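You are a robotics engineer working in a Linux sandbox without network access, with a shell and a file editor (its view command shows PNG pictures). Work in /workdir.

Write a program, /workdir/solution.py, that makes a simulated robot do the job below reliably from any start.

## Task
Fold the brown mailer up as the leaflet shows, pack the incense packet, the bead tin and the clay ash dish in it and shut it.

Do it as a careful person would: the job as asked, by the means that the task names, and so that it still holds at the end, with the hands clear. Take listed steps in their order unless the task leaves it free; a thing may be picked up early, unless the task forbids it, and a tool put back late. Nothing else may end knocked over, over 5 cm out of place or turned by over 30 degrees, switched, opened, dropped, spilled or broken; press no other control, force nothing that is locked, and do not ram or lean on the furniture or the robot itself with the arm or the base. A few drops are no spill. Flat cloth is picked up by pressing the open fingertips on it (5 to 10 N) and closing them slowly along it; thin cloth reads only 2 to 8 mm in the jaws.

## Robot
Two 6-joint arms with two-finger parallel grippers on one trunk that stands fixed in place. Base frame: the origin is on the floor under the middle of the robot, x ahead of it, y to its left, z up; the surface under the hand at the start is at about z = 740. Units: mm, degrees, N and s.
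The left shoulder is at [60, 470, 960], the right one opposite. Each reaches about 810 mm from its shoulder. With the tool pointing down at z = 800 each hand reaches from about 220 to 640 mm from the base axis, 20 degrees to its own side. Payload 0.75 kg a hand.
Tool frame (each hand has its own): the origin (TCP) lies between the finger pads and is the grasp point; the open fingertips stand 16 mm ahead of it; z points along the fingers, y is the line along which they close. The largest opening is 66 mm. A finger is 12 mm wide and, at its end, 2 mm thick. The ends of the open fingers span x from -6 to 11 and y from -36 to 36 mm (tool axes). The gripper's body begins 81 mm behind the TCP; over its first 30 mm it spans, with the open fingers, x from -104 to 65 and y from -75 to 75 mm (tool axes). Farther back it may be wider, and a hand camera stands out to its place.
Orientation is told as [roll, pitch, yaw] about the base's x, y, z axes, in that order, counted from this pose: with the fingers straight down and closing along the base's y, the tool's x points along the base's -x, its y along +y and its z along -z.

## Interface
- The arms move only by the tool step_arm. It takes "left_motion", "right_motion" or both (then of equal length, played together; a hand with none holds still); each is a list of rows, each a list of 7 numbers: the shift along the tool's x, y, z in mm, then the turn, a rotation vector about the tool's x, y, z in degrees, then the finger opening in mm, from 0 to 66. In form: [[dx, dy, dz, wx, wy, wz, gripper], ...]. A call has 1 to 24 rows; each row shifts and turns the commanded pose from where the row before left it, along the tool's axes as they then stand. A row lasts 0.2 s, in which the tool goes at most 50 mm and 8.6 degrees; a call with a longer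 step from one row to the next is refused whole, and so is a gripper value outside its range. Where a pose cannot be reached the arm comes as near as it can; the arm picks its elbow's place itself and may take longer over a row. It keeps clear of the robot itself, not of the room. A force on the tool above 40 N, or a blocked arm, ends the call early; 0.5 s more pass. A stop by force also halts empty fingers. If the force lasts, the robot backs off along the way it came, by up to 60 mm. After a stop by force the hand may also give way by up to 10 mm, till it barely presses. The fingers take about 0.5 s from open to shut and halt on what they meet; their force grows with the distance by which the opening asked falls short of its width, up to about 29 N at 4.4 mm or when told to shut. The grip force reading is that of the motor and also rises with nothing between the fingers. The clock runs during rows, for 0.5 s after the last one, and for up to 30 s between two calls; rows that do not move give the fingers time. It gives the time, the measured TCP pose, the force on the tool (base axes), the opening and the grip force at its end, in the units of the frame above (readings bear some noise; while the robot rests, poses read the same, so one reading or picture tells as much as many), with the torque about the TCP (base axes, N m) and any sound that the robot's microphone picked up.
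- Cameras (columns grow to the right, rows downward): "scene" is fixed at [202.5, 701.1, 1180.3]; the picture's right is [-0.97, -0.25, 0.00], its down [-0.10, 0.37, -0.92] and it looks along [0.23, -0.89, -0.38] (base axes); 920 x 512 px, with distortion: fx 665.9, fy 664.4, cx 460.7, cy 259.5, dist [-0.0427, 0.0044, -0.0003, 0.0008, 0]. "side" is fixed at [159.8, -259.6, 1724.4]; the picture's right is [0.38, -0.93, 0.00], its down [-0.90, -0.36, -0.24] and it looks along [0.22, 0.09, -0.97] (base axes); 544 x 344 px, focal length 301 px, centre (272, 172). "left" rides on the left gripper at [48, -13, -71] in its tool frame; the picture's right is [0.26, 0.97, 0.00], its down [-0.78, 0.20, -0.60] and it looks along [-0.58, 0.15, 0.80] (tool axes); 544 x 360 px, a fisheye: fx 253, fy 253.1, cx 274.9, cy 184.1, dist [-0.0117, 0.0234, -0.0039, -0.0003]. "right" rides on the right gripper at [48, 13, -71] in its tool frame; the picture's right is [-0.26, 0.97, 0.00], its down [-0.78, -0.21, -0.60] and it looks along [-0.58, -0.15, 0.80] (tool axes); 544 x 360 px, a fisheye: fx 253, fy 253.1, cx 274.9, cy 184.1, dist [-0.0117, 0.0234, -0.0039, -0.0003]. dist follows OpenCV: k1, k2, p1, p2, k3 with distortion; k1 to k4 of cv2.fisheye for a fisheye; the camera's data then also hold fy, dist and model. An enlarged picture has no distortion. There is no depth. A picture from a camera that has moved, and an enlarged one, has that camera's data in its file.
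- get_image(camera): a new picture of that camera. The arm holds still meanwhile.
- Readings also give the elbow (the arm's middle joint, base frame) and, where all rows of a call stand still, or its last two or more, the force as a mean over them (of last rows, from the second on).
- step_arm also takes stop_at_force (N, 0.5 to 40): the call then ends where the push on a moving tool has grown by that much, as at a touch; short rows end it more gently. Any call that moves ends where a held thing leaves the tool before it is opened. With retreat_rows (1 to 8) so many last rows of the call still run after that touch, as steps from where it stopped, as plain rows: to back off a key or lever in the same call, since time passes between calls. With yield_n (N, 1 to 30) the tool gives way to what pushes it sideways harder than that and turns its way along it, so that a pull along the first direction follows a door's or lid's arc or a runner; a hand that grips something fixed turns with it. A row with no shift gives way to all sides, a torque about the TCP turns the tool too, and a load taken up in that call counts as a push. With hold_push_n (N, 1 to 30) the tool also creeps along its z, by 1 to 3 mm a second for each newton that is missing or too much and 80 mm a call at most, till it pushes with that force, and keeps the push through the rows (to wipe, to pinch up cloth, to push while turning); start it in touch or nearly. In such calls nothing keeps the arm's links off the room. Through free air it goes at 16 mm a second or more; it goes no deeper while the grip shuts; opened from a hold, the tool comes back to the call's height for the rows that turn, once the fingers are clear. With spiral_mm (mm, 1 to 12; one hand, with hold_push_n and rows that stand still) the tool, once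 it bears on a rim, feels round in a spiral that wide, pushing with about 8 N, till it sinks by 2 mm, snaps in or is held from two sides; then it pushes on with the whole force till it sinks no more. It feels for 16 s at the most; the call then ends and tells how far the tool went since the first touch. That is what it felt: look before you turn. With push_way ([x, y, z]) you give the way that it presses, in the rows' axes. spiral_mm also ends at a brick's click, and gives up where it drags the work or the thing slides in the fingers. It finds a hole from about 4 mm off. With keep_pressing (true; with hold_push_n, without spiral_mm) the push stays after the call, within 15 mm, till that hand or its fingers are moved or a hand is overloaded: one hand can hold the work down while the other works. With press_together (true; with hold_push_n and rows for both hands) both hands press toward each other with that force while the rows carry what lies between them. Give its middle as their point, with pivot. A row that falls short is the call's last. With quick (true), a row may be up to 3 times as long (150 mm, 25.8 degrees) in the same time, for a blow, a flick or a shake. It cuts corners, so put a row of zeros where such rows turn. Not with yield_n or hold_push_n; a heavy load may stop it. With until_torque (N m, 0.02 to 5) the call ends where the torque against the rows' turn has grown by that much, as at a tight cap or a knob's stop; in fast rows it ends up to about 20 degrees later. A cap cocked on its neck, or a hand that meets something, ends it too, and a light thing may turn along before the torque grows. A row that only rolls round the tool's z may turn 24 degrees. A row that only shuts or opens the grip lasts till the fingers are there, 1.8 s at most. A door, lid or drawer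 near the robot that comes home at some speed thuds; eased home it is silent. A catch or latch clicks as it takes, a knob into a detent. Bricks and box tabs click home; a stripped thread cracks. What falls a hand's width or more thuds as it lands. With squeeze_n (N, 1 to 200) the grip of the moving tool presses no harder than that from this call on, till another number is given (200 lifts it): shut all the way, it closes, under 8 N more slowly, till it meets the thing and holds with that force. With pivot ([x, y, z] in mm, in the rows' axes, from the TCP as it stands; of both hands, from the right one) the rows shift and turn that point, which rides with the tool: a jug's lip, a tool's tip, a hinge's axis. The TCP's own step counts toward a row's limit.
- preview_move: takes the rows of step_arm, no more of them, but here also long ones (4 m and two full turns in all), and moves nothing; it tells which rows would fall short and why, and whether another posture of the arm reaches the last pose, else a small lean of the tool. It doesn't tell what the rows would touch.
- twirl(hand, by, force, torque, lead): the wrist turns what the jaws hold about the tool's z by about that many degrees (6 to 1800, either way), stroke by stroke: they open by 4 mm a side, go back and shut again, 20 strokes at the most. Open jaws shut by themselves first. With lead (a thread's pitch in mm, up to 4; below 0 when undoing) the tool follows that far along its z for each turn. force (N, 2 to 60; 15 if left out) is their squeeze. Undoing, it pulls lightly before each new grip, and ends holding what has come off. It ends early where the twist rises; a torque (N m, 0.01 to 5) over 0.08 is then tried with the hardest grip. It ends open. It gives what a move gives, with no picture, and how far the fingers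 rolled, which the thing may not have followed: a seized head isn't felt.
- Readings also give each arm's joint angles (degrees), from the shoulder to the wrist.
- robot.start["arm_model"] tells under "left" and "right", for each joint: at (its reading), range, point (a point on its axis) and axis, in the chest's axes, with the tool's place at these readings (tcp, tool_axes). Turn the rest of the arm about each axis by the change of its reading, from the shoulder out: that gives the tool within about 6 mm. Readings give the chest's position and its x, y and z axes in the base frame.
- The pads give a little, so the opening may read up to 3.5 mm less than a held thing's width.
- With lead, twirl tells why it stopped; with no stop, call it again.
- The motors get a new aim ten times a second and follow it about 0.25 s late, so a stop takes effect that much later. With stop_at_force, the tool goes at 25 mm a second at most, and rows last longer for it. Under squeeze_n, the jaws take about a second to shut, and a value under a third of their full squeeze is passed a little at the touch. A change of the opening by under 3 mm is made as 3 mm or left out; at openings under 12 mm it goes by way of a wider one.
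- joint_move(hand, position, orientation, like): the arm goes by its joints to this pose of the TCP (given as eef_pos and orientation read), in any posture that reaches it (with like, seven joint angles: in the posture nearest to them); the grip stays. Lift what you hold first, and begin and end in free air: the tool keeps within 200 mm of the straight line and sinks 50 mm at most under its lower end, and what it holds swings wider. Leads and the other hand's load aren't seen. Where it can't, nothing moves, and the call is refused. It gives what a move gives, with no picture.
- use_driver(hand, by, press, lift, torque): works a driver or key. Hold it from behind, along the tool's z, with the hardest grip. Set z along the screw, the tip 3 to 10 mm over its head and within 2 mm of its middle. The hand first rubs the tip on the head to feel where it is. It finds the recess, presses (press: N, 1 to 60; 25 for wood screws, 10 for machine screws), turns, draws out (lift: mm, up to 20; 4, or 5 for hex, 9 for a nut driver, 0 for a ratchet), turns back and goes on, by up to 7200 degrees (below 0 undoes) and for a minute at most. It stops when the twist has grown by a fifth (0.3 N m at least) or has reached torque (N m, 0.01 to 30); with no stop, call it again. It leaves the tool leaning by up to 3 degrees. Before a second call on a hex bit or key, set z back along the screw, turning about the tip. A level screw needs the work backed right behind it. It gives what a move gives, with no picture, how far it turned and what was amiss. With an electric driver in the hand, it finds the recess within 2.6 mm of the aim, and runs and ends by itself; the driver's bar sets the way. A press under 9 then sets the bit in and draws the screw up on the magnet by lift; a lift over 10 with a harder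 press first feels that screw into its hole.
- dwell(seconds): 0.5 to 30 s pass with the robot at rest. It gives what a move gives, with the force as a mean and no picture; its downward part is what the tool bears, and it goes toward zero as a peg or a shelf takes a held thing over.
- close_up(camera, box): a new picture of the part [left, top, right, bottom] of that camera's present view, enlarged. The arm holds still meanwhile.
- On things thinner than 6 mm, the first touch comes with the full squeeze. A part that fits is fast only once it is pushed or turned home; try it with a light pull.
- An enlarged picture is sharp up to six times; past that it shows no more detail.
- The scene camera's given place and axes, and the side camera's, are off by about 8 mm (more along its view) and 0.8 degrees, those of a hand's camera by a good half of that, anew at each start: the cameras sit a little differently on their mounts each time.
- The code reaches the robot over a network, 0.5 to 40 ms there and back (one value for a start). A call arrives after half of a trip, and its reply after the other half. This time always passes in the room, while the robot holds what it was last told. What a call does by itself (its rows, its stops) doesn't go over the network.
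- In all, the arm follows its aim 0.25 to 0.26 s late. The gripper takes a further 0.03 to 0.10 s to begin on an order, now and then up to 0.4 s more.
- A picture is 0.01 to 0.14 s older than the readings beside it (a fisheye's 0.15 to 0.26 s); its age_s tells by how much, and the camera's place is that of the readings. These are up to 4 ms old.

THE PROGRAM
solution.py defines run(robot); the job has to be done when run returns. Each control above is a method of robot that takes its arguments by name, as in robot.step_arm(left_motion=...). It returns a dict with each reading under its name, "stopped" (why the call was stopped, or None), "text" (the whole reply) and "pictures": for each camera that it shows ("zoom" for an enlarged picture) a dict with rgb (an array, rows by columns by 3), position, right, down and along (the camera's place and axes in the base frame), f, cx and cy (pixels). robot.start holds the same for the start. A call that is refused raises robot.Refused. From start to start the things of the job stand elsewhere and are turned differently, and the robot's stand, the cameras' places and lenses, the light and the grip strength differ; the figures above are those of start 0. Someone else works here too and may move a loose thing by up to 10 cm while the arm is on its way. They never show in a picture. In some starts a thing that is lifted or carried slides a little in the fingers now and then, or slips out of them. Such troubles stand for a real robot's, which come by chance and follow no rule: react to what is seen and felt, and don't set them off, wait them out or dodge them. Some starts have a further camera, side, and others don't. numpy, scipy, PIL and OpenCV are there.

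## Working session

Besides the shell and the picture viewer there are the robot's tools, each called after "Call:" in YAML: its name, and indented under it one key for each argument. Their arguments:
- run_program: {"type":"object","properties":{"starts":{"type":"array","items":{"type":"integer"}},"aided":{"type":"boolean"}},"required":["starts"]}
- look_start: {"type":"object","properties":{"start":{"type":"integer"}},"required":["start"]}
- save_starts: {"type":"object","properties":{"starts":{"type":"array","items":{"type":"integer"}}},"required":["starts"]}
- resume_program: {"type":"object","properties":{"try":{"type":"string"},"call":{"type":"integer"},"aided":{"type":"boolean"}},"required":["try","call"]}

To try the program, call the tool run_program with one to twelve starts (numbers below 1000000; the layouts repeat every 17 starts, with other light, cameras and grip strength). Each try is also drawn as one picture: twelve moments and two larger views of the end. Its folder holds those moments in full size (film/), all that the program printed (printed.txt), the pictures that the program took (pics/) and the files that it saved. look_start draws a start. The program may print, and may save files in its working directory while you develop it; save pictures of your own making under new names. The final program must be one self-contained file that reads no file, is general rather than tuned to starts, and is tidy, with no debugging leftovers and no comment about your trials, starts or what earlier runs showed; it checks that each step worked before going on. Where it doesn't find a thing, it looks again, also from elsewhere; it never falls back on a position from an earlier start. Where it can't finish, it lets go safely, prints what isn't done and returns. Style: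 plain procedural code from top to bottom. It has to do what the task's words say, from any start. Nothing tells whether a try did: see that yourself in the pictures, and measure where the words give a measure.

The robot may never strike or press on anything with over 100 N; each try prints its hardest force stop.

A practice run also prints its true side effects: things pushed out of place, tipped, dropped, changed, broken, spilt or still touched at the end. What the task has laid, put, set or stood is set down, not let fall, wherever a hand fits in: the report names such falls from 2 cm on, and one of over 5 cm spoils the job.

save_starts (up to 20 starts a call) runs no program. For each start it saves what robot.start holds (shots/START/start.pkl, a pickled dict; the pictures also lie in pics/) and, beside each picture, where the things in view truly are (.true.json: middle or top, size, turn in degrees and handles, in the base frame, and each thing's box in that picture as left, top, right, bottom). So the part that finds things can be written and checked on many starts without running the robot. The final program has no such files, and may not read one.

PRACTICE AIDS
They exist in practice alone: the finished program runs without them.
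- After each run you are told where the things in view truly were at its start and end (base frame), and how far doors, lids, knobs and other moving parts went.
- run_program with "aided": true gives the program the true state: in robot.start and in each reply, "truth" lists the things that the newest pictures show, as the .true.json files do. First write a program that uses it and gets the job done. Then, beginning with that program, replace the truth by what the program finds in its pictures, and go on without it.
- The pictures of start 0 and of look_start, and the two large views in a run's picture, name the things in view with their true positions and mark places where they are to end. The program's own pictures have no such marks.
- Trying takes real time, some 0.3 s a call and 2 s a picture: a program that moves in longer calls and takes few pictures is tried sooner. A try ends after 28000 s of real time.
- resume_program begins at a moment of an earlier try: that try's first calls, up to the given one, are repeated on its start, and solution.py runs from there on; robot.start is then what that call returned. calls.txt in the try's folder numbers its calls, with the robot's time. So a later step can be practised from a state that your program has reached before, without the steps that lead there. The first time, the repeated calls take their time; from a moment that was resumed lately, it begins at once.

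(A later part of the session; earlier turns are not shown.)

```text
truly, at the end (base frame, mm): brown mailer middle [367.0, 35.0, 741.0], turned -90.0 degrees; clay ash dish middle [355.0, 28.0, 751.0], turned -120.0 degrees; brown mailer left wall top middle [368.0, 125.0, 805.0], turned to 81.6 degrees (shut 90.0, open 0.0); brown mailer left front ear middle [337.0, 125.0, 772.0], turned to 89.5 degrees (shut 90.0, open 0.0); brown mailer left outer wall middle [368.0, 129.0, 773.0], turned to 89.6 degrees (shut 90.0, open 0.0); brown mailer left inner wall middle [368.0, 122.0, 775.0], turned to 97.7 degrees (shut 90.0, open 0.0); brown mailer left lid wing middle [369.0, 116.0, 779.0], turned to 93.8 degrees (shut 90.0, open 0.0); brown mailer left back ear middle [397.0, 125.0, 771.0], turned to 89.5 degrees (shut 90.0, open 0.0); brown mailer right wall top middle [367.0, -55.0, 805.0], turned to 80.9 degrees (shut 90.0, open 0.0); clay bough middle [425.0, -505.0, 784.0], turned 0.0 degrees; clay trunk middle [370.0, -563.0, 810.0], turned -90.0 degrees; brown mailer lid middle [368.0, 35.0, 802.0], turned to 91.3 degrees (shut 90.0, open 0.0); brown mailer right front ear middle [337.0, -55.0, 772.0], turned to 89.5 degrees (shut 90.0, open 0.0); brown mailer right outer wall middle [367.0, -58.0, 773.0], turned to 89.6 degrees (shut 90.0, open 0.0); brown mailer right inner wall middle [367.0, -51.0, 775.0], turned to 98.3 degrees (shut 90.0, open 0.0); brown mailer right lid wing middle [368.0, -46.0, 779.0], turned to 91.3 degrees (shut 90.0, open 0.0)
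truly, parts that move: brown mailer left front ear turns from 90 (shut) to 0 (open) degrees: -0 at the start, -34.7 to 143.5 on the way, 89.5 at the end; brown mailer front wall turns from 90 (shut) to 0 (open) degrees: 0 at the start, 0 to 150.3 on the way, 89.2 at the end; brown mailer left outer wall turns from 90 (shut) to 0 (open) degrees: -0 at the start, -0.2 to 90.4 on the way, 89.6 at the end; brown mailer left wall top turns from 90 (shut) to 0 (open) degrees: 0 at the start, -0.8 to 98.5 on the way, 81.6 at the end; brown mailer left inner wall turns from 90 (shut) to 0 (open) degrees: 0 at the start, 0 to 110 on the way, 97.7 at the end; brown mailer left back ear turns from 90 (shut) to 0 (open) degrees: 0 at the start, -27.2 to 145.1 on the way, 89.5 at the end; brown mailer back wall turns from 90 (shut) to 0 (open) degrees: -0 at the start, -0.1 to 92.5 on the way, 91.2 at the end; brown mailer right front ear turns from 90 (shut) to 0 (open) degrees: -0 at the start, -34.7 to 147.9 on the way, 89.5 at the end
DONE

start 7: the program ran to its end; ended at 945 s after 514 calls; force stops 1, the hardest at 41 N; side effects: order cones is still touched; picture: runs/079_start7/film.png
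truly, at the start (base frame, mm): brown mailer middle [368.0, -8.0, 741.0], turned -124.0 degrees; incense packet middle [346.0, -419.0, 749.0], turned 144.0 degrees; brown mailer inside top [372.0, -11.0, 743.0], turned -124.0 degrees; bead tin middle [280.0, 260.0, 749.0], turned -135.0 degrees; clay ash dish middle [388.0, -319.0, 748.0], turned 62.0 degrees; brown mailer front wall middle [298.0, 39.0, 741.0], turned to 0.0 degrees (shut 90.0, open 0.0); brown mailer left front ear middle [362.0, 133.0, 741.0], turned to -0.0 degrees (shut 90.0, open 0.0); brown mailer left outer wall middle [438.0, 95.0, 741.0], turned to -0.0 degrees (shut 90.0, open 0.0); brown mailer left wall top middle [458.0, 124.0, 741.0], turned to 0.0 degrees (shut 90.0, open 0.0); brown mailer back wall middle [439.0, -56.0, 741.0], turned to -0.0 degrees (shut 90.0, open 0.0); brown mailer right front ear middle [235.0, -56.0, 741.0], turned to -0.0 degrees (shut 90.0, open 0.0); brown mailer left back ear middle [502.0, 39.0, 741.0], turned to 0.0 degrees (shut 90.0, open 0.0); brown mailer left inner wall middle [477.0, 152.0, 741.0], turned to 0.0 degrees (shut 90.0, open 0.0); brown mailer right outer wall middle [298.0, -112.0, 741.0], turned to -0.0 degrees (shut 90.0, open 0.0); brown mailer right back ear middle [374.0, -150.0, 741.0], turned to 0.0 degrees (shut 90.0, open 0.0); clay bough middle [425.0, -505.0, 784.0], turned 0.0 degrees
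truly, at the end (base frame, mm): brown mailer middle [333.0, 33.0, 741.0], turned -103.0 degrees; incense packet middle [302.0, 252.0, 993.0], turned -16.0 degrees; brown mailer inside top [337.0, 32.0, 743.0], turned -103.0 degrees; bead tin middle [340.0, -1.0, 752.0], turned 124.0 degrees; clay ash dish middle [444.0, -260.0, 748.0], turned 61.0 degrees; brown mailer right lid wing middle [364.0, -82.0, 857.0], turned to 0.2 degrees (shut 90.0, open 0.0); brown mailer left lid wing middle [411.0, 123.0, 857.0], turned to 0.2 degrees (shut 90.0, open 0.0); brown mailer left wall top middle [353.0, 121.0, 805.0], turned to 81.8 degrees (shut 90.0, open 0.0); brown mailer left front ear middle [324.0, 128.0, 772.0], turned to 89.5 degrees (shut 90.0, open 0.0); brown mailer left outer wall middle [354.0, 124.0, 773.0], turned to 89.6 degrees (shut 90.0, open 0.0); brown mailer left inner wall middle [352.0, 117.0, 775.0], turned to 97.5 degrees (shut 90.0, open 0.0); brown mailer right wall top middle [313.0, -55.0, 805.0], turned to 82.0 degrees (shut 90.0, open 0.0); brown mailer tuck flap middle [390.0, 20.0, 937.0], turned to -0.0 degrees (shut 90.0, open 0.0); brown mailer left back ear middle [383.0, 114.0, 772.0], turned to 89.5 degrees (shut 90.0, open 0.0); brown mailer right outer wall middle [312.0, -58.0, 773.0], turned to 89.6 degrees (shut 90.0, open 0.0); brown mailer right back ear middle [343.0, -62.0, 772.0], turned to 89.5 degrees (shut 90.0, open 0.0)
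truly, parts that move: brown mailer front wall turns from 90 (shut) to 0 (open) degrees: 0 at the start, 0 to 148.8 on the way, 89.4 at the end; brown mailer left front ear turns from 90 (shut) to 0 (open) degrees: -0 at the start, -28.7 to 145.9 on the way, 89.5 at the end; brown mailer left outer wall turns from 90 (shut) to 0 (open) degrees: -0 at the start, -0.2 to 90.4 on the way, 89.6 at the end; brown mailer left wall top turns from 90 (shut) to 0 (open) degrees: 0 at the start, -0.8 to 98.8 on the way, 81.8 at the end; brown mailer back wall turns from 90 (shut) to 0 (open) degrees: -0 at the start, -0 to 92.5 on the way, 89.5 at the end; brown mailer right front ear turns from 90 (shut) to 0 (open) degrees: -0 at the start, -28.7 to 144.3 on the way, 89.5 at the end; brown mailer left back ear turns from 90 (shut) to 0 (open) degrees: 0 at the start, -34 to 146.7 on the way, 89.5 at the end; brown mailer left inner wall turns from 90 (shut) to 0 (open) degrees: 0 at the start, 0 to 109.7 on the way, 97.5 at the end
FAILED pack it a move was stopped: stopped in row 1 (right hand): the force on the tool passed its limit at 41 N (the readings are from after the stop); the commanded pose is now the measured one

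start 8: the program ran to its end; ended at 1167 s after 626 calls; force stops 0; side effects: none; picture: runs/079_start8/film.png
truly, at the start (base frame, mm): brown mailer middle [361.0, -25.0, 741.0], turned -110.0 degrees; incense packet middle [405.0, -299.0, 749.0], turned -31.0 degrees; brown mailer inside top [365.0, -26.0, 743.0], turned -110.0 degrees; bead tin middle [547.0, 171.0, 749.0], turned -144.0 degrees; clay ash dish middle [541.0, -300.0, 748.0], turned -173.0 degrees; brown mailer left front ear middle [321.0, 111.0, 741.0], turned to -0.0 degrees (shut 90.0, open 0.0); brown mailer left outer wall middle [404.0, 92.0, 741.0], turned to -0.0 degrees (shut 90.0, open 0.0); brown mailer front wall middle [281.0, 5.0, 741.0], turned to 0.0 degrees (shut 90.0, open 0.0); brown mailer left wall top middle [416.0, 125.0, 741.0], turned to 0.0 degrees (shut 90.0, open 0.0); brown mailer right inner wall middle [294.0, -207.0, 741.0], turned to 0.0 degrees (shut 90.0, open 0.0); brown mailer left inner wall middle [428.0, 157.0, 741.0], turned to 0.0 degrees (shut 90.0, open 0.0); brown mailer left back ear middle [479.0, 53.0, 741.0], turned to 0.0 degrees (shut 90.0, open 0.0); brown mailer right wall top middle [305.0, -175.0, 741.0], turned to 0.0 degrees (shut 90.0, open 0.0); clay bough middle [475.0, -455.0, 784.0], turned 0.0 degrees; brown mailer back wall middle [441.0, -55.0, 741.0], turned to -0.0 degrees (shut 90.0, open 0.0); clay trunk middle [420.0, -513.0, 810.0], turned -90.0 degrees
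truly, at the end (base frame, mm): brown mailer middle [370.0, 29.0, 741.0], turned -93.0 degrees; incense packet middle [374.0, 82.0, 752.0], turned 173.0 degrees; brown mailer inside top [374.0, 29.0, 743.0], turned -93.0 degrees; bead tin middle [386.0, -20.0, 752.0], turned 135.0 degrees; clay ash dish middle [357.0, 24.0, 751.0], turned -86.0 degrees; brown mailer left wall top middle [374.0, 120.0, 805.0], turned to 80.9 degrees (shut 90.0, open 0.0); brown mailer left front ear middle [344.0, 121.0, 772.0], turned to 89.5 degrees (shut 90.0, open 0.0); brown mailer left outer wall middle [374.0, 123.0, 773.0], turned to 89.6 degrees (shut 90.0, open 0.0); brown mailer left inner wall middle [374.0, 116.0, 775.0], turned to 98.3 degrees (shut 90.0, open 0.0); brown mailer left lid wing middle [375.0, 110.0, 779.0], turned to 93.9 degrees (shut 90.0, open 0.0); brown mailer left back ear middle [404.0, 118.0, 771.0], turned to 89.5 degrees (shut 90.0, open 0.0); brown mailer right wall top middle [366.0, -61.0, 805.0], turned to 80.8 degrees (shut 90.0, open 0.0); clay trunk middle [420.0, -513.0, 810.0], turned -90.0 degrees; clay bough middle [475.0, -455.0, 784.0], turned 0.0 degrees; brown mailer right front ear middle [335.0, -59.0, 772.0], turned to 89.5 degrees (shut 90.0, open 0.0); brown mailer right outer wall middle [365.0, -64.0, 773.0], turned to 89.6 degrees (shut 90.0, open 0.0)
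truly, parts that move: brown mailer left front ear turns from 90 (shut) to 0 (open) degrees: -0 at the start, -30.5 to 143.8 on the way, 89.5 at the end; brown mailer left outer wall turns from 90 (shut) to 0 (open) degrees: -0 at the start, -0.4 to 90.4 on the way, 89.6 at the end; brown mailer front wall turns from 90 (shut) to 0 (open) degrees: 0 at the start, -0.6 to 149.3 on the way, 89.2 at the end; brown mailer left wall top turns from 90 (shut) to 0 (open) degrees: 0 at the start, -1 to 98.8 on the way, 80.9 at the end; brown mailer right inner wall turns from 90 (shut) to 0 (open) degrees: 0 at the start, 0 to 110 on the way, 98.4 at the end; brown mailer left inner wall turns from 90 (shut) to 0 (open) degrees: 0 at the start, 0 to 109.9 on the way, 98.3 at the end; brown mailer left back ear turns from 90 (shut) to 0 (open) degrees: 0 at the start, -30.4 to 147.8 on the way, 89.5 at the end; brown mailer right wall top turns from 90 (shut) to 0 (open) degrees: 0 at the start, -0.9 to 98.9 on the way, 80.8 at the end
Not yet done: pry up the front wall
Not yet done: pry up the front wall
DONE

start 9: the program ran to its end; ended at 1113 s after 584 calls; force stops 0; side effects: none; picture: runs/079_start9/film.png
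truly, at the start (base frame, mm): brown mailer middle [321.0, -183.0, 741.0], turned -74.0 degrees; incense packet middle [480.0, -411.0, 749.0], turned -39.0 degrees; brown mailer inside top [325.0, -182.0, 743.0], turned -74.0 degrees; bead tin middle [422.0, 132.0, 749.0], turned 165.0 degrees; clay ash dish middle [571.0, -312.0, 748.0], turned -9.0 degrees; brown mailer left wall top middle [276.0, -30.0, 741.0], turned to 0.0 degrees (shut 90.0, open 0.0); brown mailer left inner wall middle [266.0, 3.0, 741.0], turned to 0.0 degrees (shut 90.0, open 0.0); brown mailer left outer wall middle [285.0, -63.0, 741.0], turned to -0.0 degrees (shut 90.0, open 0.0); brown mailer left back ear middle [369.0, -50.0, 741.0], turned to 0.0 degrees (shut 90.0, open 0.0); brown mailer left front ear middle [208.0, -98.0, 741.0], turned to -0.0 degrees (shut 90.0, open 0.0); brown mailer right front ear middle [272.0, -316.0, 741.0], turned to -0.0 degrees (shut 90.0, open 0.0); brown mailer right wall top middle [366.0, -336.0, 741.0], turned to 0.0 degrees (shut 90.0, open 0.0); brown mailer right inner wall middle [376.0, -369.0, 741.0], turned to 0.0 degrees (shut 90.0, open 0.0); brown mailer right outer wall middle [356.0, -303.0, 741.0], turned to -0.0 degrees (shut 90.0, open 0.0); brown mailer left lid wing middle [454.0, -34.0, 741.0], turned to 0.0 degrees (shut 90.0, open 0.0); brown mailer back wall middle [403.0, -159.0, 741.0], turned to -0.0 degrees (shut 90.0, open 0.0)
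truly, at the end (base frame, mm): brown mailer middle [371.0, 32.0, 741.0], turned -92.0 degrees; incense packet middle [373.0, 82.0, 752.0], turned -7.0 degrees; bead tin middle [395.0, -17.0, 752.0], turned 79.0 degrees; clay ash dish middle [354.0, 25.0, 751.0], turned 33.0 degrees; brown mailer left wall top middle [374.0, 122.0, 805.0], turned to 82.6 degrees (shut 90.0, open 0.0); brown mailer left front ear middle [344.0, 123.0, 772.0], turned to 89.5 degrees (shut 90.0, open 0.0); brown mailer left outer wall middle [374.0, 125.0, 773.0], turned to 89.6 degrees (shut 90.0, open 0.0); brown mailer left inner wall middle [374.0, 118.0, 774.0], turned to 96.7 degrees (shut 90.0, open 0.0); brown mailer left lid wing middle [375.0, 111.0, 779.0], turned to 95.1 degrees (shut 90.0, open 0.0); brown mailer left back ear middle [404.0, 120.0, 771.0], turned to 89.5 degrees (shut 90.0, open 0.0); folded teal t-shirt middle [385.0, 500.0, 771.0], turned -89.0 degrees; brown mailer right wall top middle [367.0, -59.0, 805.0], turned to 83.3 degrees (shut 90.0, open 0.0); brown mailer right outer wall middle [367.0, -62.0, 773.0], turned to 89.6 degrees (shut 90.0, open 0.0); brown mailer right front ear middle [336.0, -57.0, 772.0], turned to 89.5 degrees (shut 90.0, open 0.0); folded teal t-shirt middle [390.0, 507.0, 750.0], turned -91.0 degrees; brown mailer right inner wall middle [367.0, -55.0, 774.0], turned to 96.0 degrees (shut 90.0, open 0.0)
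truly, parts that move: brown mailer left wall top turns from 90 (shut) to 0 (open) degrees: 0 at the start, -0.9 to 98.9 on the way, 82.6 at the end; brown mailer left inner wall turns from 90 (shut) to 0 (open) degrees: 0 at the start, 0 to 109.8 on the way, 96.7 at the end; brown mailer left outer wall turns from 90 (shut) to 0 (open) degrees: -0 at the start, -0.4 to 90.4 on the way, 89.6 at the end; brown mailer left back ear turns from 90 (shut) to 0 (open) degrees: 0 at the start, -32.5 to 147.8 on the way, 89.5 at the end; brown mailer left front ear turns from 90 (shut) to 0 (open) degrees: -0 at the start, -40 to 148.2 on the way, 89.5 at the end; brown mailer right front ear turns from 90 (shut) to 0 (open) degrees: -0 at the start, -40 to 149.8 on the way, 89.5 at the end; brown mailer right wall top turns from 90 (shut) to 0 (open) degrees: 0 at the start, -0.8 to 99 on the way, 83.3 at the end; brown mailer right inner wall turns from 90 (shut) to 0 (open) degrees: 0 at the start, 0 to 109.8 on the way, 96 at the end
DONE

start 10: the program ran to its end; ended at 1237 s after 655 calls; force stops 0; side effects: none; picture: runs/079_start10/film.png
truly, at the start (base frame, mm): brown mailer middle [380.0, -95.0, 741.0], turned -115.0 degrees; incense packet middle [451.0, -367.0, 749.0], turned 167.0 degrees; brown mailer inside top [383.0, -96.0, 743.0], turned -115.0 degrees; bead tin middle [572.0, 183.0, 749.0], turned -153.0 degrees; clay ash dish middle [429.0, -290.0, 748.0], turned -7.0 degrees; brown mailer left front ear middle [351.0, 44.0, 741.0], turned to -0.0 degrees (shut 90.0, open 0.0); brown mailer left outer wall middle [432.0, 19.0, 741.0], turned to -0.0 degrees (shut 90.0, open 0.0); brown mailer left wall top middle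 [446.0, 51.0, 741.0], turned to 0.0 degrees (shut 90.0, open 0.0); brown mailer front wall middle [302.0, -59.0, 741.0], turned to 0.0 degrees (shut 90.0, open 0.0); brown mailer left inner wall middle [461.0, 82.0, 741.0], turned to 0.0 degrees (shut 90.0, open 0.0); brown mailer left back ear middle [504.0, -26.0, 741.0], turned to 0.0 degrees (shut 90.0, open 0.0); clay trunk middle [420.0, -513.0, 810.0], turned -90.0 degrees; clay bough middle [475.0, -455.0, 784.0], turned 0.0 degrees; brown mailer back wall middle [457.0, -130.0, 741.0], turned to -0.0 degrees (shut 90.0, open 0.0); brown mailer right front ear middle [256.0, -163.0, 741.0], turned to -0.0 degrees (shut 90.0, open 0.0); clay wreath middle [517.0, -513.0, 809.0], turned 0.0 degrees
truly, at the end (base frame, mm): brown mailer middle [368.0, 35.0, 741.0], turned -92.0 degrees; incense packet middle [361.0, 55.0, 752.0], turned 179.0 degrees; brown mailer inside top [372.0, 34.0, 743.0], turned -92.0 degrees; clay ash dish middle [359.0, 30.0, 769.0], turned 70.0 degrees; brown mailer left wall top middle [371.0, 125.0, 805.0], turned to 83.2 degrees (shut 90.0, open 0.0); brown mailer left front ear middle [340.0, 126.0, 772.0], turned to 89.5 degrees (shut 90.0, open 0.0); brown mailer left outer wall middle [371.0, 128.0, 773.0], turned to 89.6 degrees (shut 90.0, open 0.0); brown mailer left inner wall middle [371.0, 121.0, 774.0], turned to 96.1 degrees (shut 90.0, open 0.0); brown mailer left lid wing middle [372.0, 115.0, 779.0], turned to 93.9 degrees (shut 90.0, open 0.0); brown mailer left back ear middle [400.0, 124.0, 771.0], turned to 89.5 degrees (shut 90.0, open 0.0); clay trunk middle [420.0, -513.0, 810.0], turned -90.0 degrees; brown mailer right wall top middle [365.0, -56.0,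 805.0], turned to 82.3 degrees (shut 90.0, open 0.0); clay bough middle [475.0, -455.0, 784.0], turned 0.0 degrees; brown mailer right front ear middle [335.0, -55.0, 772.0], turned to 89.5 degrees (shut 90.0, open 0.0); brown mailer right outer wall middle [365.0, -59.0, 773.0], turned to 89.6 degrees (shut 90.0, open 0.0); brown mailer lid middle [368.0, 35.0, 802.0], turned to 91.4 degrees (shut 90.0, open 0.0)
truly, parts that move: brown mailer left front ear turns from 90 (shut) to 0 (open) degrees: -0 at the start, -29.6 to 146.3 on the way, 89.5 at the end; brown mailer left outer wall turns from 90 (shut) to 0 (open) degrees: -0 at the start, -0.5 to 90.4 on the way, 89.6 at the end; brown mailer left wall top turns from 90 (shut) to 0 (open) degrees: 0 at the start, -0.7 to 98.9 on the way, 83.2 at the end; brown mailer front wall turns from 90 (shut) to 0 (open) degrees: 0 at the start, -0.4 to 149.1 on the way, 89.2 at the end; brown mailer left inner wall turns from 90 (shut) to 0 (open) degrees: 0 at the start, 0 to 101.1 on the way, 96.1 at the end; brown mailer left back ear turns from 90 (shut) to 0 (open) degrees: 0 at the start, -32.9 to 145.2 on the way, 89.5 at the end; brown mailer back wall turns from 90 (shut) to 0 (open) degrees: -0 at the start, -0 to 92.5 on the way, 91.2 at the end; brown mailer right front ear turns from 90 (shut) to 0 (open) degrees: -0 at the start, -29.6 to 144.2 on the way, 89.5 at the end
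Not yet done: pry up the front wall
DONE
```

```bash
cd /workdir; for s in 0 3; do echo ==== $s; sed -n '/mark roll_sides/,$p' runs/079_start$s/log.txt | cut -c1-260; done
```

```text
==== 0
== mark roll_sides call 367 t 702.6 cpu 34
   [371] seen incense packet [ 287. -354.] 0.82 err [-4. -1.] 0
   [385] set 2.03 42.80
[396 t748] packed l2 0.92 [366.9  29.6 -89.9] err [-1.1 -2.4 -0.9] tilt 0 
   [396] packed incense packet [ 12.  -11.    2.9] 0.32 ('ince', array([ -2.4, -22.9,  36. ]), 91, 52) ('bead', array([-200. ,  159.5,    9. ]), 14, 0) ('clay', array([388.9, 151.3,   8. ]), 83, 0)
!! [396] The incense packet is not in the mailer yet.
    [('incense packet', array([332.,  51.]), 0.66)]
   [421] seen incense packet [399.   1.] 0.04 err [11. -9.] 14
    [('incense packet', array([380.,   7.]), 0.73)]
   [430] seen incense packet [388.  60.] 0.57 err [-1.  3.] 0
   [432] SHORT ['left hand out of reach, approached as far as the arm can: row 3 (row 3: the arm would meet the other arm; short by 36.0 mm and 0.0 degrees)']
FAILED pack it Failed('the left hand fell short of its place')
Traceback (most recent call last):
  File "/workdir/pack.py", line 77, in pick
    travel(job, hand, p + 95 * Z, R, 66)
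    ~~~~~~^^^^^^^^^^^^^^^^^^^^^^^^^^^^^^
  File "/workdir/route.py", line 70, in travel
    play(job, {hand: path + path[-1:] * rest})
    ~~~~^^^^^^^^^^^^^^^^^^^^^^^^^^^^^^^^^^^^^^
  File "/workdir/dev.py", line 80, in play
    try: return _play(job,paths,**k)
                ~~~~~^^^^^^^^^^^^^^^
  File "/workdir/core.py", line 238, in play
    raise Failed("the %s hand fell short of its place" % hand)
core.Failed: the left hand fell short of its place

== mark fail call 432 t 810.3 cpu 41
   [433] SHORT ['left hand out of reach, approached as far as the arm can: row 1 (row 1: the arm would meet the other arm; short by 5.0 mm and 0.0 degrees)']
==== 3
== mark roll_sides call 366 t 719.0 cpu 34
   [371] seen incense packet [ 516. -301.] 0.84 err [1. 0.] -0
   [384] set 1.76 42.70
[396 t767] packed l2 0.95 [369.6  34.2 -90.8] err [-0.4  1.2  0.2] tilt 0 
   [396] packed incense packet [ 13.2 -14.8   2.9] 0.61 ('ince', array([ 14.4, -15.4,  12. ]), 90, 0) ('bead', array([-193.2,  156.5,    9. ]), 138, 0) ('clay', array([447.1, 214. ,   8. ]), 61, 0)
   [400] seen bead tin [528. 226.] 0.90 err [-1.  1.] -47
   [413] set 11.55 48.00
[421 t809] packed l2 0.94 [356.4  40.7 -92.8] err [-0.6  1.7  0.2] tilt 0 
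   [421] packed bead tin [-11.6  32.5   2.9] 0.73 ('ince', array([ 18.8, -21.5,  34. ]), 90, 44) ('bead', array([-13.6,  28. ,  20. ]), 48, 22) ('clay', array([445.5, 242.4,   8. ]), 63, 0)
[441 t843] recentre l2 0.94 [371.2  36.2 -90.2] err [ 0.2  1.2 -0.2] tilt 0 
   [446] seen clay ash dish [ 579. -416.] 0.92 err [2. 0.] 30
   [459] set 17.09 46.90
[467 t888] packed l2 0.89 [349.8  23.4 -88.5] err [0.8 1.4 0.5] tilt 0 
   [467] packed clay ash dish [-3.9  2.1  2.9] 0.90 ('ince', array([ 30.4, -35.6,  39. ]), 89, 70) ('bead', array([-18.9,  26.8,  12. ]), 44, 0) ('clay', array([-10.7,  -3.5,  26. ]), 117, 29)
== mark pack_things call 467 t 888.1 cpu 39
[487 t922] recentre l2 0.94 [370.1  37.  -90.3] err [ 0.1  2.  -0.3] tilt 0 
[500 t943] turn_in_wing l2 0.94 [370.3  36.6 -90.5] err [ 0.3  1.6 -0.5] tilt 0 
[517 t982] turn_in_wing l2 0.92 [369.   34.7 -89.8] err [0.  1.7 0.2] tilt 0 lw=96/96
[529 t1003] turn_in_wing r2 0.92 [370.9  32.2 -89.7] err [-1.1  0.2  0.3] tilt 0 
[546 t1042] turn_in_wing r2 0.93 [370.1  32.1 -90. ] err [-0.9  0.1 -0. ] tilt 0 rw=95/94
== mark fold_wings call 547 t 1045.6 cpu 43
[552 t1054] turn_in_flap r2 0.94 [369.7  32.3 -90. ] err [-1.3  0.3 -0. ] tilt 0 
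   [557] level -0.27
[561 t1066] turn_in_flap l2 0.93 [371.1  33.6 -90.1] err [ 0.1  1.6 -0.1] tilt 0 
[576 t1104] turn_in_flap l2 0.92 [373.3  33.8 -90.8] err [1.3 1.8 0.2] tilt 0 flap=61/56
[617 t1166] shut_lid l2 0.90 [348.9  38.  -86.2] err [ 0.9 -0.  -0.2] tilt 0 lid=62/63 flap=91/121
!! [617] Not yet done: shut the lid
   [622] level -0.25
[626 t1181] shut_lid l2 0.91 [348.2  40.4 -86.1] err [ 0.2  2.4 -0.1] tilt 0 lid=92/62 flap=87/121
[661 t1239] shut_lid l2 0.87 [292.8  45.7 -78.3] err [ 0.8  1.7 -0.3] tilt 0 lid=89/52 flap=91/123
== mark shut call 662 t 1243.8 cpu 50
```

```bash
cd /workdir; for s in 4 7; do echo ==== $s; sed -n '/mark roll_sides/,$p' runs/079_start$s/log.txt | cut -c1-260; done
```

```text
==== 4
== mark roll_sides call 381 t 751.2 cpu 34
   [385] seen incense packet [ 457. -263.] 0.85 err [-2. -2.] -1
   [398] set 6.29 42.80
[410 t797] packed l2 0.94 [370.2  33.6 -90.6] err [ 0.2 -1.4 -0.6] tilt 0 
   [410] packed incense packet [18.  -2.8  2.9] 0.46 ('ince', array([  8.8, -21.1,  33. ]), 91, 43) ('bead', array([-259.5,  194.1,    9. ]), 123, 0) ('clay', array([268.5, 199.7,   8. ]), 128, 0)
   [414] seen bead tin [570. 287.] 0.90 err [ 3. -4.] -32
   [427] set 1.86 48.00
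[439 t844] packed l2 0.93 [351.6  32.7 -91. ] err [-0.4 -1.3 -1. ] tilt 0 
   [439] packed bead tin [-44.5  27.2   2.9] 0.93 ('ince', array([ 10.2, -24.4,  36. ]), 91, 50) ('bead', array([-46.7,  26.6,  12. ]), 70, 0) ('clay', array([265.9, 220.2,   8. ]), 128, 0)
[461 t880] recentre l2 0.95 [368.5  35.8 -90.3] err [ 0.5 -1.2 -0.3] tilt 0 
   [466] seen clay ash dish [ 565. -239.] 0.94 err [-2. -2.] -37
   [479] set 14.72 47.40
[487 t925] packed l2 0.96 [362.2  25.8 -90.5] err [ 0.2 -1.2 -0.5] tilt 0 
   [487] packed clay ash dish [-15.9  -9.1   2.9] 0.90 ('ince', array([ 14.9, -17.1,  12. ]), 90, 0) ('bead', array([-47.5,  27.4,  12. ]), 70, 0) ('clay', array([-19.1, -14.3,  22. ]), 165, 41)
== mark pack_things call 487 t 924.7 cpu 39
[509 t960] recentre l2 0.96 [368.1  36.6 -90.7] err [ 0.1 -1.4 -0.7] tilt 0 
[522 t982] turn_in_wing l2 0.95 [371.4  31.7 -90.9] err [ 0.4 -1.3 -0.9] tilt 0 
[539 t1020] turn_in_wing l2 0.96 [370.   30.8 -90.6] err [-0.  -1.2 -0.6] tilt 0 lw=95/94
[552 t1042] turn_in_wing r2 0.93 [372.2  32.9 -90.2] err [ 0.2 -1.1 -0.2] tilt 0 
[569 t1082] turn_in_wing r2 0.93 [371.7  33.1 -90.5] err [-0.3 -0.9 -0.5] tilt 0 rw=96/95
== mark fold_wings call 570 t 1084.9 cpu 43
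[575 t1093] turn_in_flap r2 0.94 [371.5  33.  -90.4] err [-0.5 -1.  -0.4] tilt 0 
   [580] level -0.19
[584 t1106] turn_in_flap l2 0.94 [372.   32.7 -90.9] err [ 0.  -2.3 -0.9] tilt 0 
[600 t1144] turn_in_flap l2 0.91 [375.2  32.8 -92.4] err [ 0.2 -1.2 -0.4] tilt 0 flap=59/53
[639 t1205] shut_lid l2 0.95 [374.2  32.5 -92.1] err [ 0.2 -2.5 -0.1] tilt 0 lid=81/82
!! [639] Not yet done: shut the lid
   [646] level 0.06
[650 t1222] shut_lid l2 0.94 [374.7  32.  -92.1] err [ 0.7 -3.  -0.1] tilt 0 lid=81/82
[681 t1275] shut_lid l2 0.95 [340.3  40.2 -83. ] err [ 1.3 -1.8 -1. ] tilt 0 lid=81/81
!! [681] Not yet done: shut the lid
   [686] level -0.17
[690 t1291] shut_lid l2 0.96 [340.6  40.4 -82.8] err [ 1.6 -1.6 -0.8] tilt 0 lid=81/81
[721 t1345] shut_lid l2 0.94 [301.3  41.6 -73.4] err [ 1.3 -1.4 -0.4] tilt 0 lid=81/81
!! [721] Not yet done: shut the lid
FAILED shut it Failed('could not shut the lid')
Traceback (most recent call last):
  File "/workdir/dev.py", line 85, in stages
    try: f(job)
         ~^^^^^
  File "/workdir/steps.py", line 271, in shut
    persist(job, "shut the lid", ["lid", "flap"], shut_lid)
    ~~~~~~~^^^^^^^^^^^^^^^^^^^^^^^^^^^^^^^^^^^^^^^^^^^^^^^^
  File "/workdir/steps.py", line 16, in persist
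    raise Failed("could not " + what)
core.Failed: could not shut the lid

== mark fail call 721 t 1345.4 cpu 50
==== 7
== mark roll_sides call 419 t 785.1 cpu 41
   [423] seen incense packet [ 338. -422.] 0.85 err [-8. -3.] -2
   [436] set -0.40 42.70
[448 t832] packed l2 0.92 [366.2  48.  -85.9] err [-0.8 -4.  -0.9] tilt 0 
   [448] packed incense packet [-29.5   8.1   2.9] 0.81 ('ince', array([-34.5,   8.3,  12. ]), 81, 0) ('bead', array([-202. ,  175.6,    9. ]), 132, 0) ('clay', array([312.8,  55.8,   8. ]), 147, 0)
[469 t866] recentre l2 0.94 [366.8  33.  -90.5] err [-1.2 -4.  -0.5] tilt 0 
   [474] seen bead tin [529. 256.] 0.91 err [ 2. -6.] -46
   [486] set 8.21 48.00
[498 t915] packed l2 0.91 [348.4  29.5 -91.8] err [-1.6 -3.5 -0.8] tilt 0 
   [498] packed bead tin [31.5 15.   2.9] 0.92 ('ince', array([-145.2,  -73.1,  185. ]), 155, 57) ('bead', array([27. , 16.5, 12. ]), 47, 0) ('clay', array([286.3, 104.8,   8. ]), 153, 0)
   [510] STOP stopped in row 1 (right hand): the force on the tool passed its limit at 41 N (the readings are from after the
FAILED pack it Failed('a move was stopped: stopped in row 1 (right hand): the force on the tool passed its limit at 41 N (the readings are from after the stop); the commanded pose is now the measured one')
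Traceback (most recent call last):
  File "/workdir/work.py", line 22, in approach
    arrive(job, hand, box_path(job, hand, [(p, R, grip)]))
    ~~~~~~^^^^^^^^^^^^^^^^^^^^^^^^^^^^^^^^^^^^^^^^^^^^^^^^
  File "/workdir/core.py", line 313, in arrive
    play(job, {hand: [(arm.aim + share * rest * way, grip, NO_PUSH)]})
    ~~~~^^^^^^^^^^^^^^^^^^^^^^^^^^^^^^^^^^^^^^^^^^^^^^^^^^^^^^^^^^^^^^
  File "/workdir/dev.py", line 80, in play
    try: return _play(job,paths,**k)
                ~~~~~^^^^^^^^^^^^^^^
  File "/workdir/core.py", line 224, in play
    raise (Slipped if "left the tool" in stopped else Failed)("a move was stopped: " + stopped)
core.Failed: a move was stopped: stopped in row 1 (right hand): the force on the tool passed its limit at 41 N (the readings are from after the stop); the commanded pose is now the measured one

== mark fail call 510 t 933.8 cpu 45
```

```bash
cd /workdir; for s in 1 2 6 8 9 10; do echo ==== $s; sed -n '/mark roll_sides/,/mark pack_things/p' runs/079_start$s/log.txt | cut -c1-220; done
```

```text
==== 1
== mark roll_sides call 390 t 767.1 cpu 41
[410 t801] recentre l2 0.98 [364.1  39.  -90.6] err [3.1 2.  0.4] tilt 0 
   [415] seen incense packet [ 420. -411.] 0.85 err [7. 2.] -1
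   [428] set 3.92 42.90
[440 t850] packed l2 0.97 [364.8  40.3 -90.8] err [2.8 2.3 0.2] tilt 0 
   [440] packed incense packet [-45.1   3.4   2.9] 0.83 ('ince', array([-43.7,   1.6,  12. ]), 86, 0) ('bead', array([-179.6,  141.8,    9. ]), 123, 0) ('clay', array([312.7, 197.5,   8. ]), 132, 0)
   [444] seen bead tin [512. 220.] 0.89 err [3. 2.] -32
   [457] set 0.27 48.40
[468 t897] packed l2 0.95 [364.7  46.2 -91.4] err [ 2.7  1.2 -0.4] tilt 0 
   [468] packed bead tin [56.5 20.4  2.9] 0.91 ('ince', array([-45.9,   1.2,  12. ]), 85, 0) ('bead', array([56.8, 16.7, 12. ]), 8, 0) ('clay', array([316.5, 200.9,   8. ]), 132, 0)
[489 t931] recentre l2 0.94 [371.5  36.2 -89.9] err [2.5 2.2 0.1] tilt 0 
   [494] seen clay ash dish [ 564. -272.] 0.92 err [6. 3.] -41
   [506] set 2.59 48.40
[514 t975] packed l2 0.95 [370.9  35.1 -89.8] err [2.9 2.1 0.2] tilt 0 
   [514] packed clay ash dish [ 12.  -11.    2.9] 0.88 ('ince', array([-45.9,   1.3,  12. ]), 85, 0) ('bead', array([58.2, 15.9, 12. ]), 9, 0) ('clay', array([ 12.1, -16. ,  11. ]), 177, 0)
== mark pack_things call 514 t 975.1 cpu 47
==== 2
== mark roll_sides call 402 t 759.4 cpu 34
   [406] seen incense packet [ 458. -264.] 0.79 err [-3. -3.] 0
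   [418] set 2.62 42.60
[430 t805] packed l2 0.94 [369.4  32.  -90.3] err [-1.6 -4.  -0.3] tilt 0 
   [430] packed incense packet [-49.    0.8   2.9] 0.77 ('ince', array([-53. ,   1.3,  12. ]), 87, 0) ('bead', array([-343.2,   63. ,    9. ]), 82, 0) ('clay', array([181.3, 159.4,   8. ]), 78, 0)
   [434] seen bead tin [434. 371.] 0.91 err [ 0. -4.] 8
   [440] STOP stopped in row 3 (left hand): the held thing left the tool; the commanded pose is now the measured one
!! [440] The bead tin has slipped out of the fingers.
[448 t835] packed l2 0.95 [369.6  32.1 -90.2] err [-1.4 -3.9 -0.2] tilt 0 
   [448] packed bead tin [-52.    9.8   2.9] 0.02 ('ince', array([-52.9,   1.2,  12. ]), 87, 0) ('bead', array([-343.2,   66. ,    9. ]), 81, 0) ('clay', array([181.4, 159.2,   8. ]), 78, 0)
!! [448] The bead tin is not in the mailer yet.
    [('bead tin', array([436., 370.]), 0.91)]
   [457] seen bead tin [436. 371.] 0.91 err [-1. -4.] 9
   [469] set -0.02 48.10
[480 t883] packed l2 0.93 [369.5  32.4 -90.3] err [-1.5 -3.6 -0.3] tilt 0 
   [480] packed bead tin [49.9 24.2  2.9] 0.93 ('ince', array([-54.7,   1.2,  12. ]), 87, 0) ('bead', array([44.2, 25.7, 12. ]), 175, 0) ('clay', array([181.6, 159.4,   8. ]), 78, 0)
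   [484] seen clay ash dish [ 527. -154.] 0.91 err [-1. -4.] 12
   [497] set 3.43 46.80
[505 t924] packed l2 0.93 [369.6  32.3 -90.2] err [-1.4 -3.7 -0.2] tilt 0 
   [505] packed clay ash dish [ 10.  -15.    2.9] 0.81 ('ince', array([-54.7,   0.2,  12. ]), 87, 0) ('bead', array([44.2, 25.5, 12. ]), 175, 0) ('clay', array([  4.4, -15.6,  11. ]), 166, 0)
== mark pack_things call 505 t 924.4 cpu 39
==== 6
== mark roll_sides call 410 t 782.3 cpu 44
   [414] seen incense packet [ 341. -413.] 0.90 err [8. 1.] -1
   [425] set 2.04 42.50
[437 t827] packed l2 0.88 [372.   36.6 -89.3] err [ 8.   2.6 -0.3] tilt 0 
   [437] packed incense packet [-44.    2.5   2.9] 0.84 ('ince', array([-42.5,  -6.4,  12. ]), 84, 0) ('bead', array([-185.6,  150.3,    9. ]), 95, 0) ('clay', array([445.9, 107.7,   8. ]), 29, 0)
   [441] seen bead tin [528. 226.] 0.93 err [8. 2.] -6
   [454] set -0.87 48.40
[466 t874] packed l2 0.88 [372.2  37.1 -89.3] err [ 8.2  3.1 -0.3] tilt 0 
   [466] packed bead tin [50.2 19.4  2.9] 0.93 ('ince', array([-48. ,  -7.6,  12. ]), 85, 0) ('bead', array([51.2, 11.2, 12. ]), 7, 0) ('clay', array([446.3, 107.6,   8. ]), 29, 0)
   [470] seen clay ash dish [ 449. -419.] 0.95 err [22.  6.] 61
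   [472] seen clay ash dish [ 435. -423.] 0.96 err [8. 2.] 61
   [474] seen clay ash dish [ 435. -423.] 0.94 err [8. 2.] 61
   [486] set 0.04 48.40
[494 t916] packed l2 0.87 [372.3  37.  -89.4] err [ 8.3  3.  -0.4] tilt 0 
   [494] packed clay ash dish [  8.9 -10.1   2.9] 0.89 ('ince', array([-48.1,  -7.8,  12. ]), 85, 0) ('bead', array([51.1, 11.2, 12. ]), 7, 0) ('clay', array([  8.8, -20.4,  11. ]), 149, 0)
== mark pack_things call 494 t 916.3 cpu 48
==== 8
== mark roll_sides call 413 t 791.9 cpu 36
   [417] seen incense packet [ 540. -202.] 0.85 err [3. 1.] -0
   [431] set -0.23 42.80
[443 t841] packed l2 0.97 [370.   29.4 -90.6] err [ 3.   1.4 -0.6] tilt 0 
   [443] packed incense packet [-50.    0.5   2.9] 0.82 ('ince', array([-48.5,  -2.5,  12. ]), 86, 0) ('bead', array([-196.3,  175.1,    9. ]), 127, 0) ('clay', array([327.8, 174.1,   8. ]), 98, 0)
   [447] seen bead tin [550. 226.] 0.90 err [3. 2.] -36
   [460] set -0.59 48.40
[470 t886] packed l2 0.96 [370.1  29.9 -90.6] err [ 3.1  1.9 -0.6] tilt 0 
   [470] packed bead tin [48.8 18.5  2.9] 0.93 ('ince', array([-49.1,  -2.6,  12. ]), 86, 0) ('bead', array([50.7, 15.4, 12. ]), 48, 0) ('clay', array([328.2, 174.1,   8. ]), 98, 0)
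   [474] seen clay ash dish [ 544. -299.] 0.94 err [3. 1.] -7
   [487] set -0.35 47.70
[495 t926] packed l2 0.95 [370.1  29.8 -90.5] err [ 3.1  1.8 -0.5] tilt 0 
   [495] packed clay ash dish [  7.1 -10.9   2.9] 0.87 ('ince', array([-50.2,  -2.6,  12. ]), 86, 0) ('bead', array([50.6, 15.3, 12. ]), 48, 0) ('clay', array([  7.9, -16. ,  11. ]), 8, 0)
== mark pack_things call 495 t 925.9 cpu 40
==== 9
== mark roll_sides call 375 t 734.9 cpu 36
   [379] seen incense packet [ 477. -411.] 0.85 err [-3.  0.] -2
   [392] set -0.10 42.60
[403 t780] packed l2 0.94 [367.3  30.4 -91.4] err [-2.7 -0.6 -0.4] tilt 0 
   [403] packed incense packet [-48.   -0.1   2.9] 0.75 ('ince', array([-48.6,   2.6,  12. ]), 85, 0) ('bead', array([-198.4,  159.1,    9. ]), 75, 0) ('clay', array([337.5, 211.9,   8. ]), 82, 0)
   [407] seen bead tin [528. 225.] 0.93 err [-3.  0.] 16
   [419] set 3.36 48.10
[429 t825] packed l2 0.92 [367.7  29.9 -91.4] err [-3.3 -0.1 -0.4] tilt 0 
   [429] packed bead tin [48.4 26.2  2.9] 0.93 ('ince', array([-51.2,   3.1,  12. ]), 85, 0) ('bead', array([47.2, 29.5, 12. ]), 171, 0) ('clay', array([336.9, 211.6,   8. ]), 82, 0)
   [433] seen clay ash dish [ 568. -311.] 0.95 err [-3.  1.] 9
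   [446] set 0.33 46.40
[454 t866] packed l2 0.91 [367.7  30.2 -91.4] err [-3.3  0.2 -0.4] tilt 0 
   [454] packed clay ash dish [  8.4 -15.8   2.9] 0.80 ('ince', array([-50.9,   3. ,  12. ]), 85, 0) ('bead', array([47.4, 29.5, 12. ]), 171, 0) ('clay', array([  7.5, -13.5,  11. ]), 125, 0)
== mark pack_things call 454 t 866.5 cpu 40
==== 10
== mark roll_sides call 425 t 828.1 cpu 43
   [429] seen incense packet [ 457. -367.] 0.87 err [6. 0.] -0
   [442] set 9.59 43.00
[450 t870] packed l2 0.95 [370.8  33.2 -89.9] err [ 5.8 -0.8  0.1] tilt 0 
   [450] packed incense packet [-4.  -1.   2.9] 0.74 ('ince', array([-4.8, -8.8, 12. ]), 92, 0) ('bead', array([-193.3,  199.6,    9. ]), 116, 0) ('clay', array([323.4,  57.4,   8. ]), 83, 0)
   [454] seen bead tin [577. 227.] 0.89 err [7. 0.] -26
   [467] set 15.52 48.20
[475 t912] packed l2 0.97 [368.1  45.5 -88.8] err [ 6.1 -0.5 -0.8] tilt 0 
   [475] packed bead tin [30.4 18.3  2.9] 0.52 ('ince', array([-16.8, -13.8,  12. ]), 92, 0) ('bead', array([19.6,  5.5, 23. ]), 60, 31) ('clay', array([336.8,  53.6,   8. ]), 82, 0)
   [479] seen clay ash dish [ 435. -290.] 0.93 err [6. 0.] 7
   [492] set 14.59 46.30
[500 t953] packed l2 0.94 [354.4  39.2 -87.4] err [ 6.4  0.2 -0.4] tilt 0 
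   [500] packed clay ash dish [13.  -0.6  2.9] 0.92 ('ince', array([-20.4, -13.5,  12. ]), 91, 0) ('bead', array([31.9, 14.2, 12. ]), 44, 0) ('clay', array([  4.5, -15.6,  29. ]), 161, 0)
== mark pack_things call 500 t 953.4 cpu 47
```

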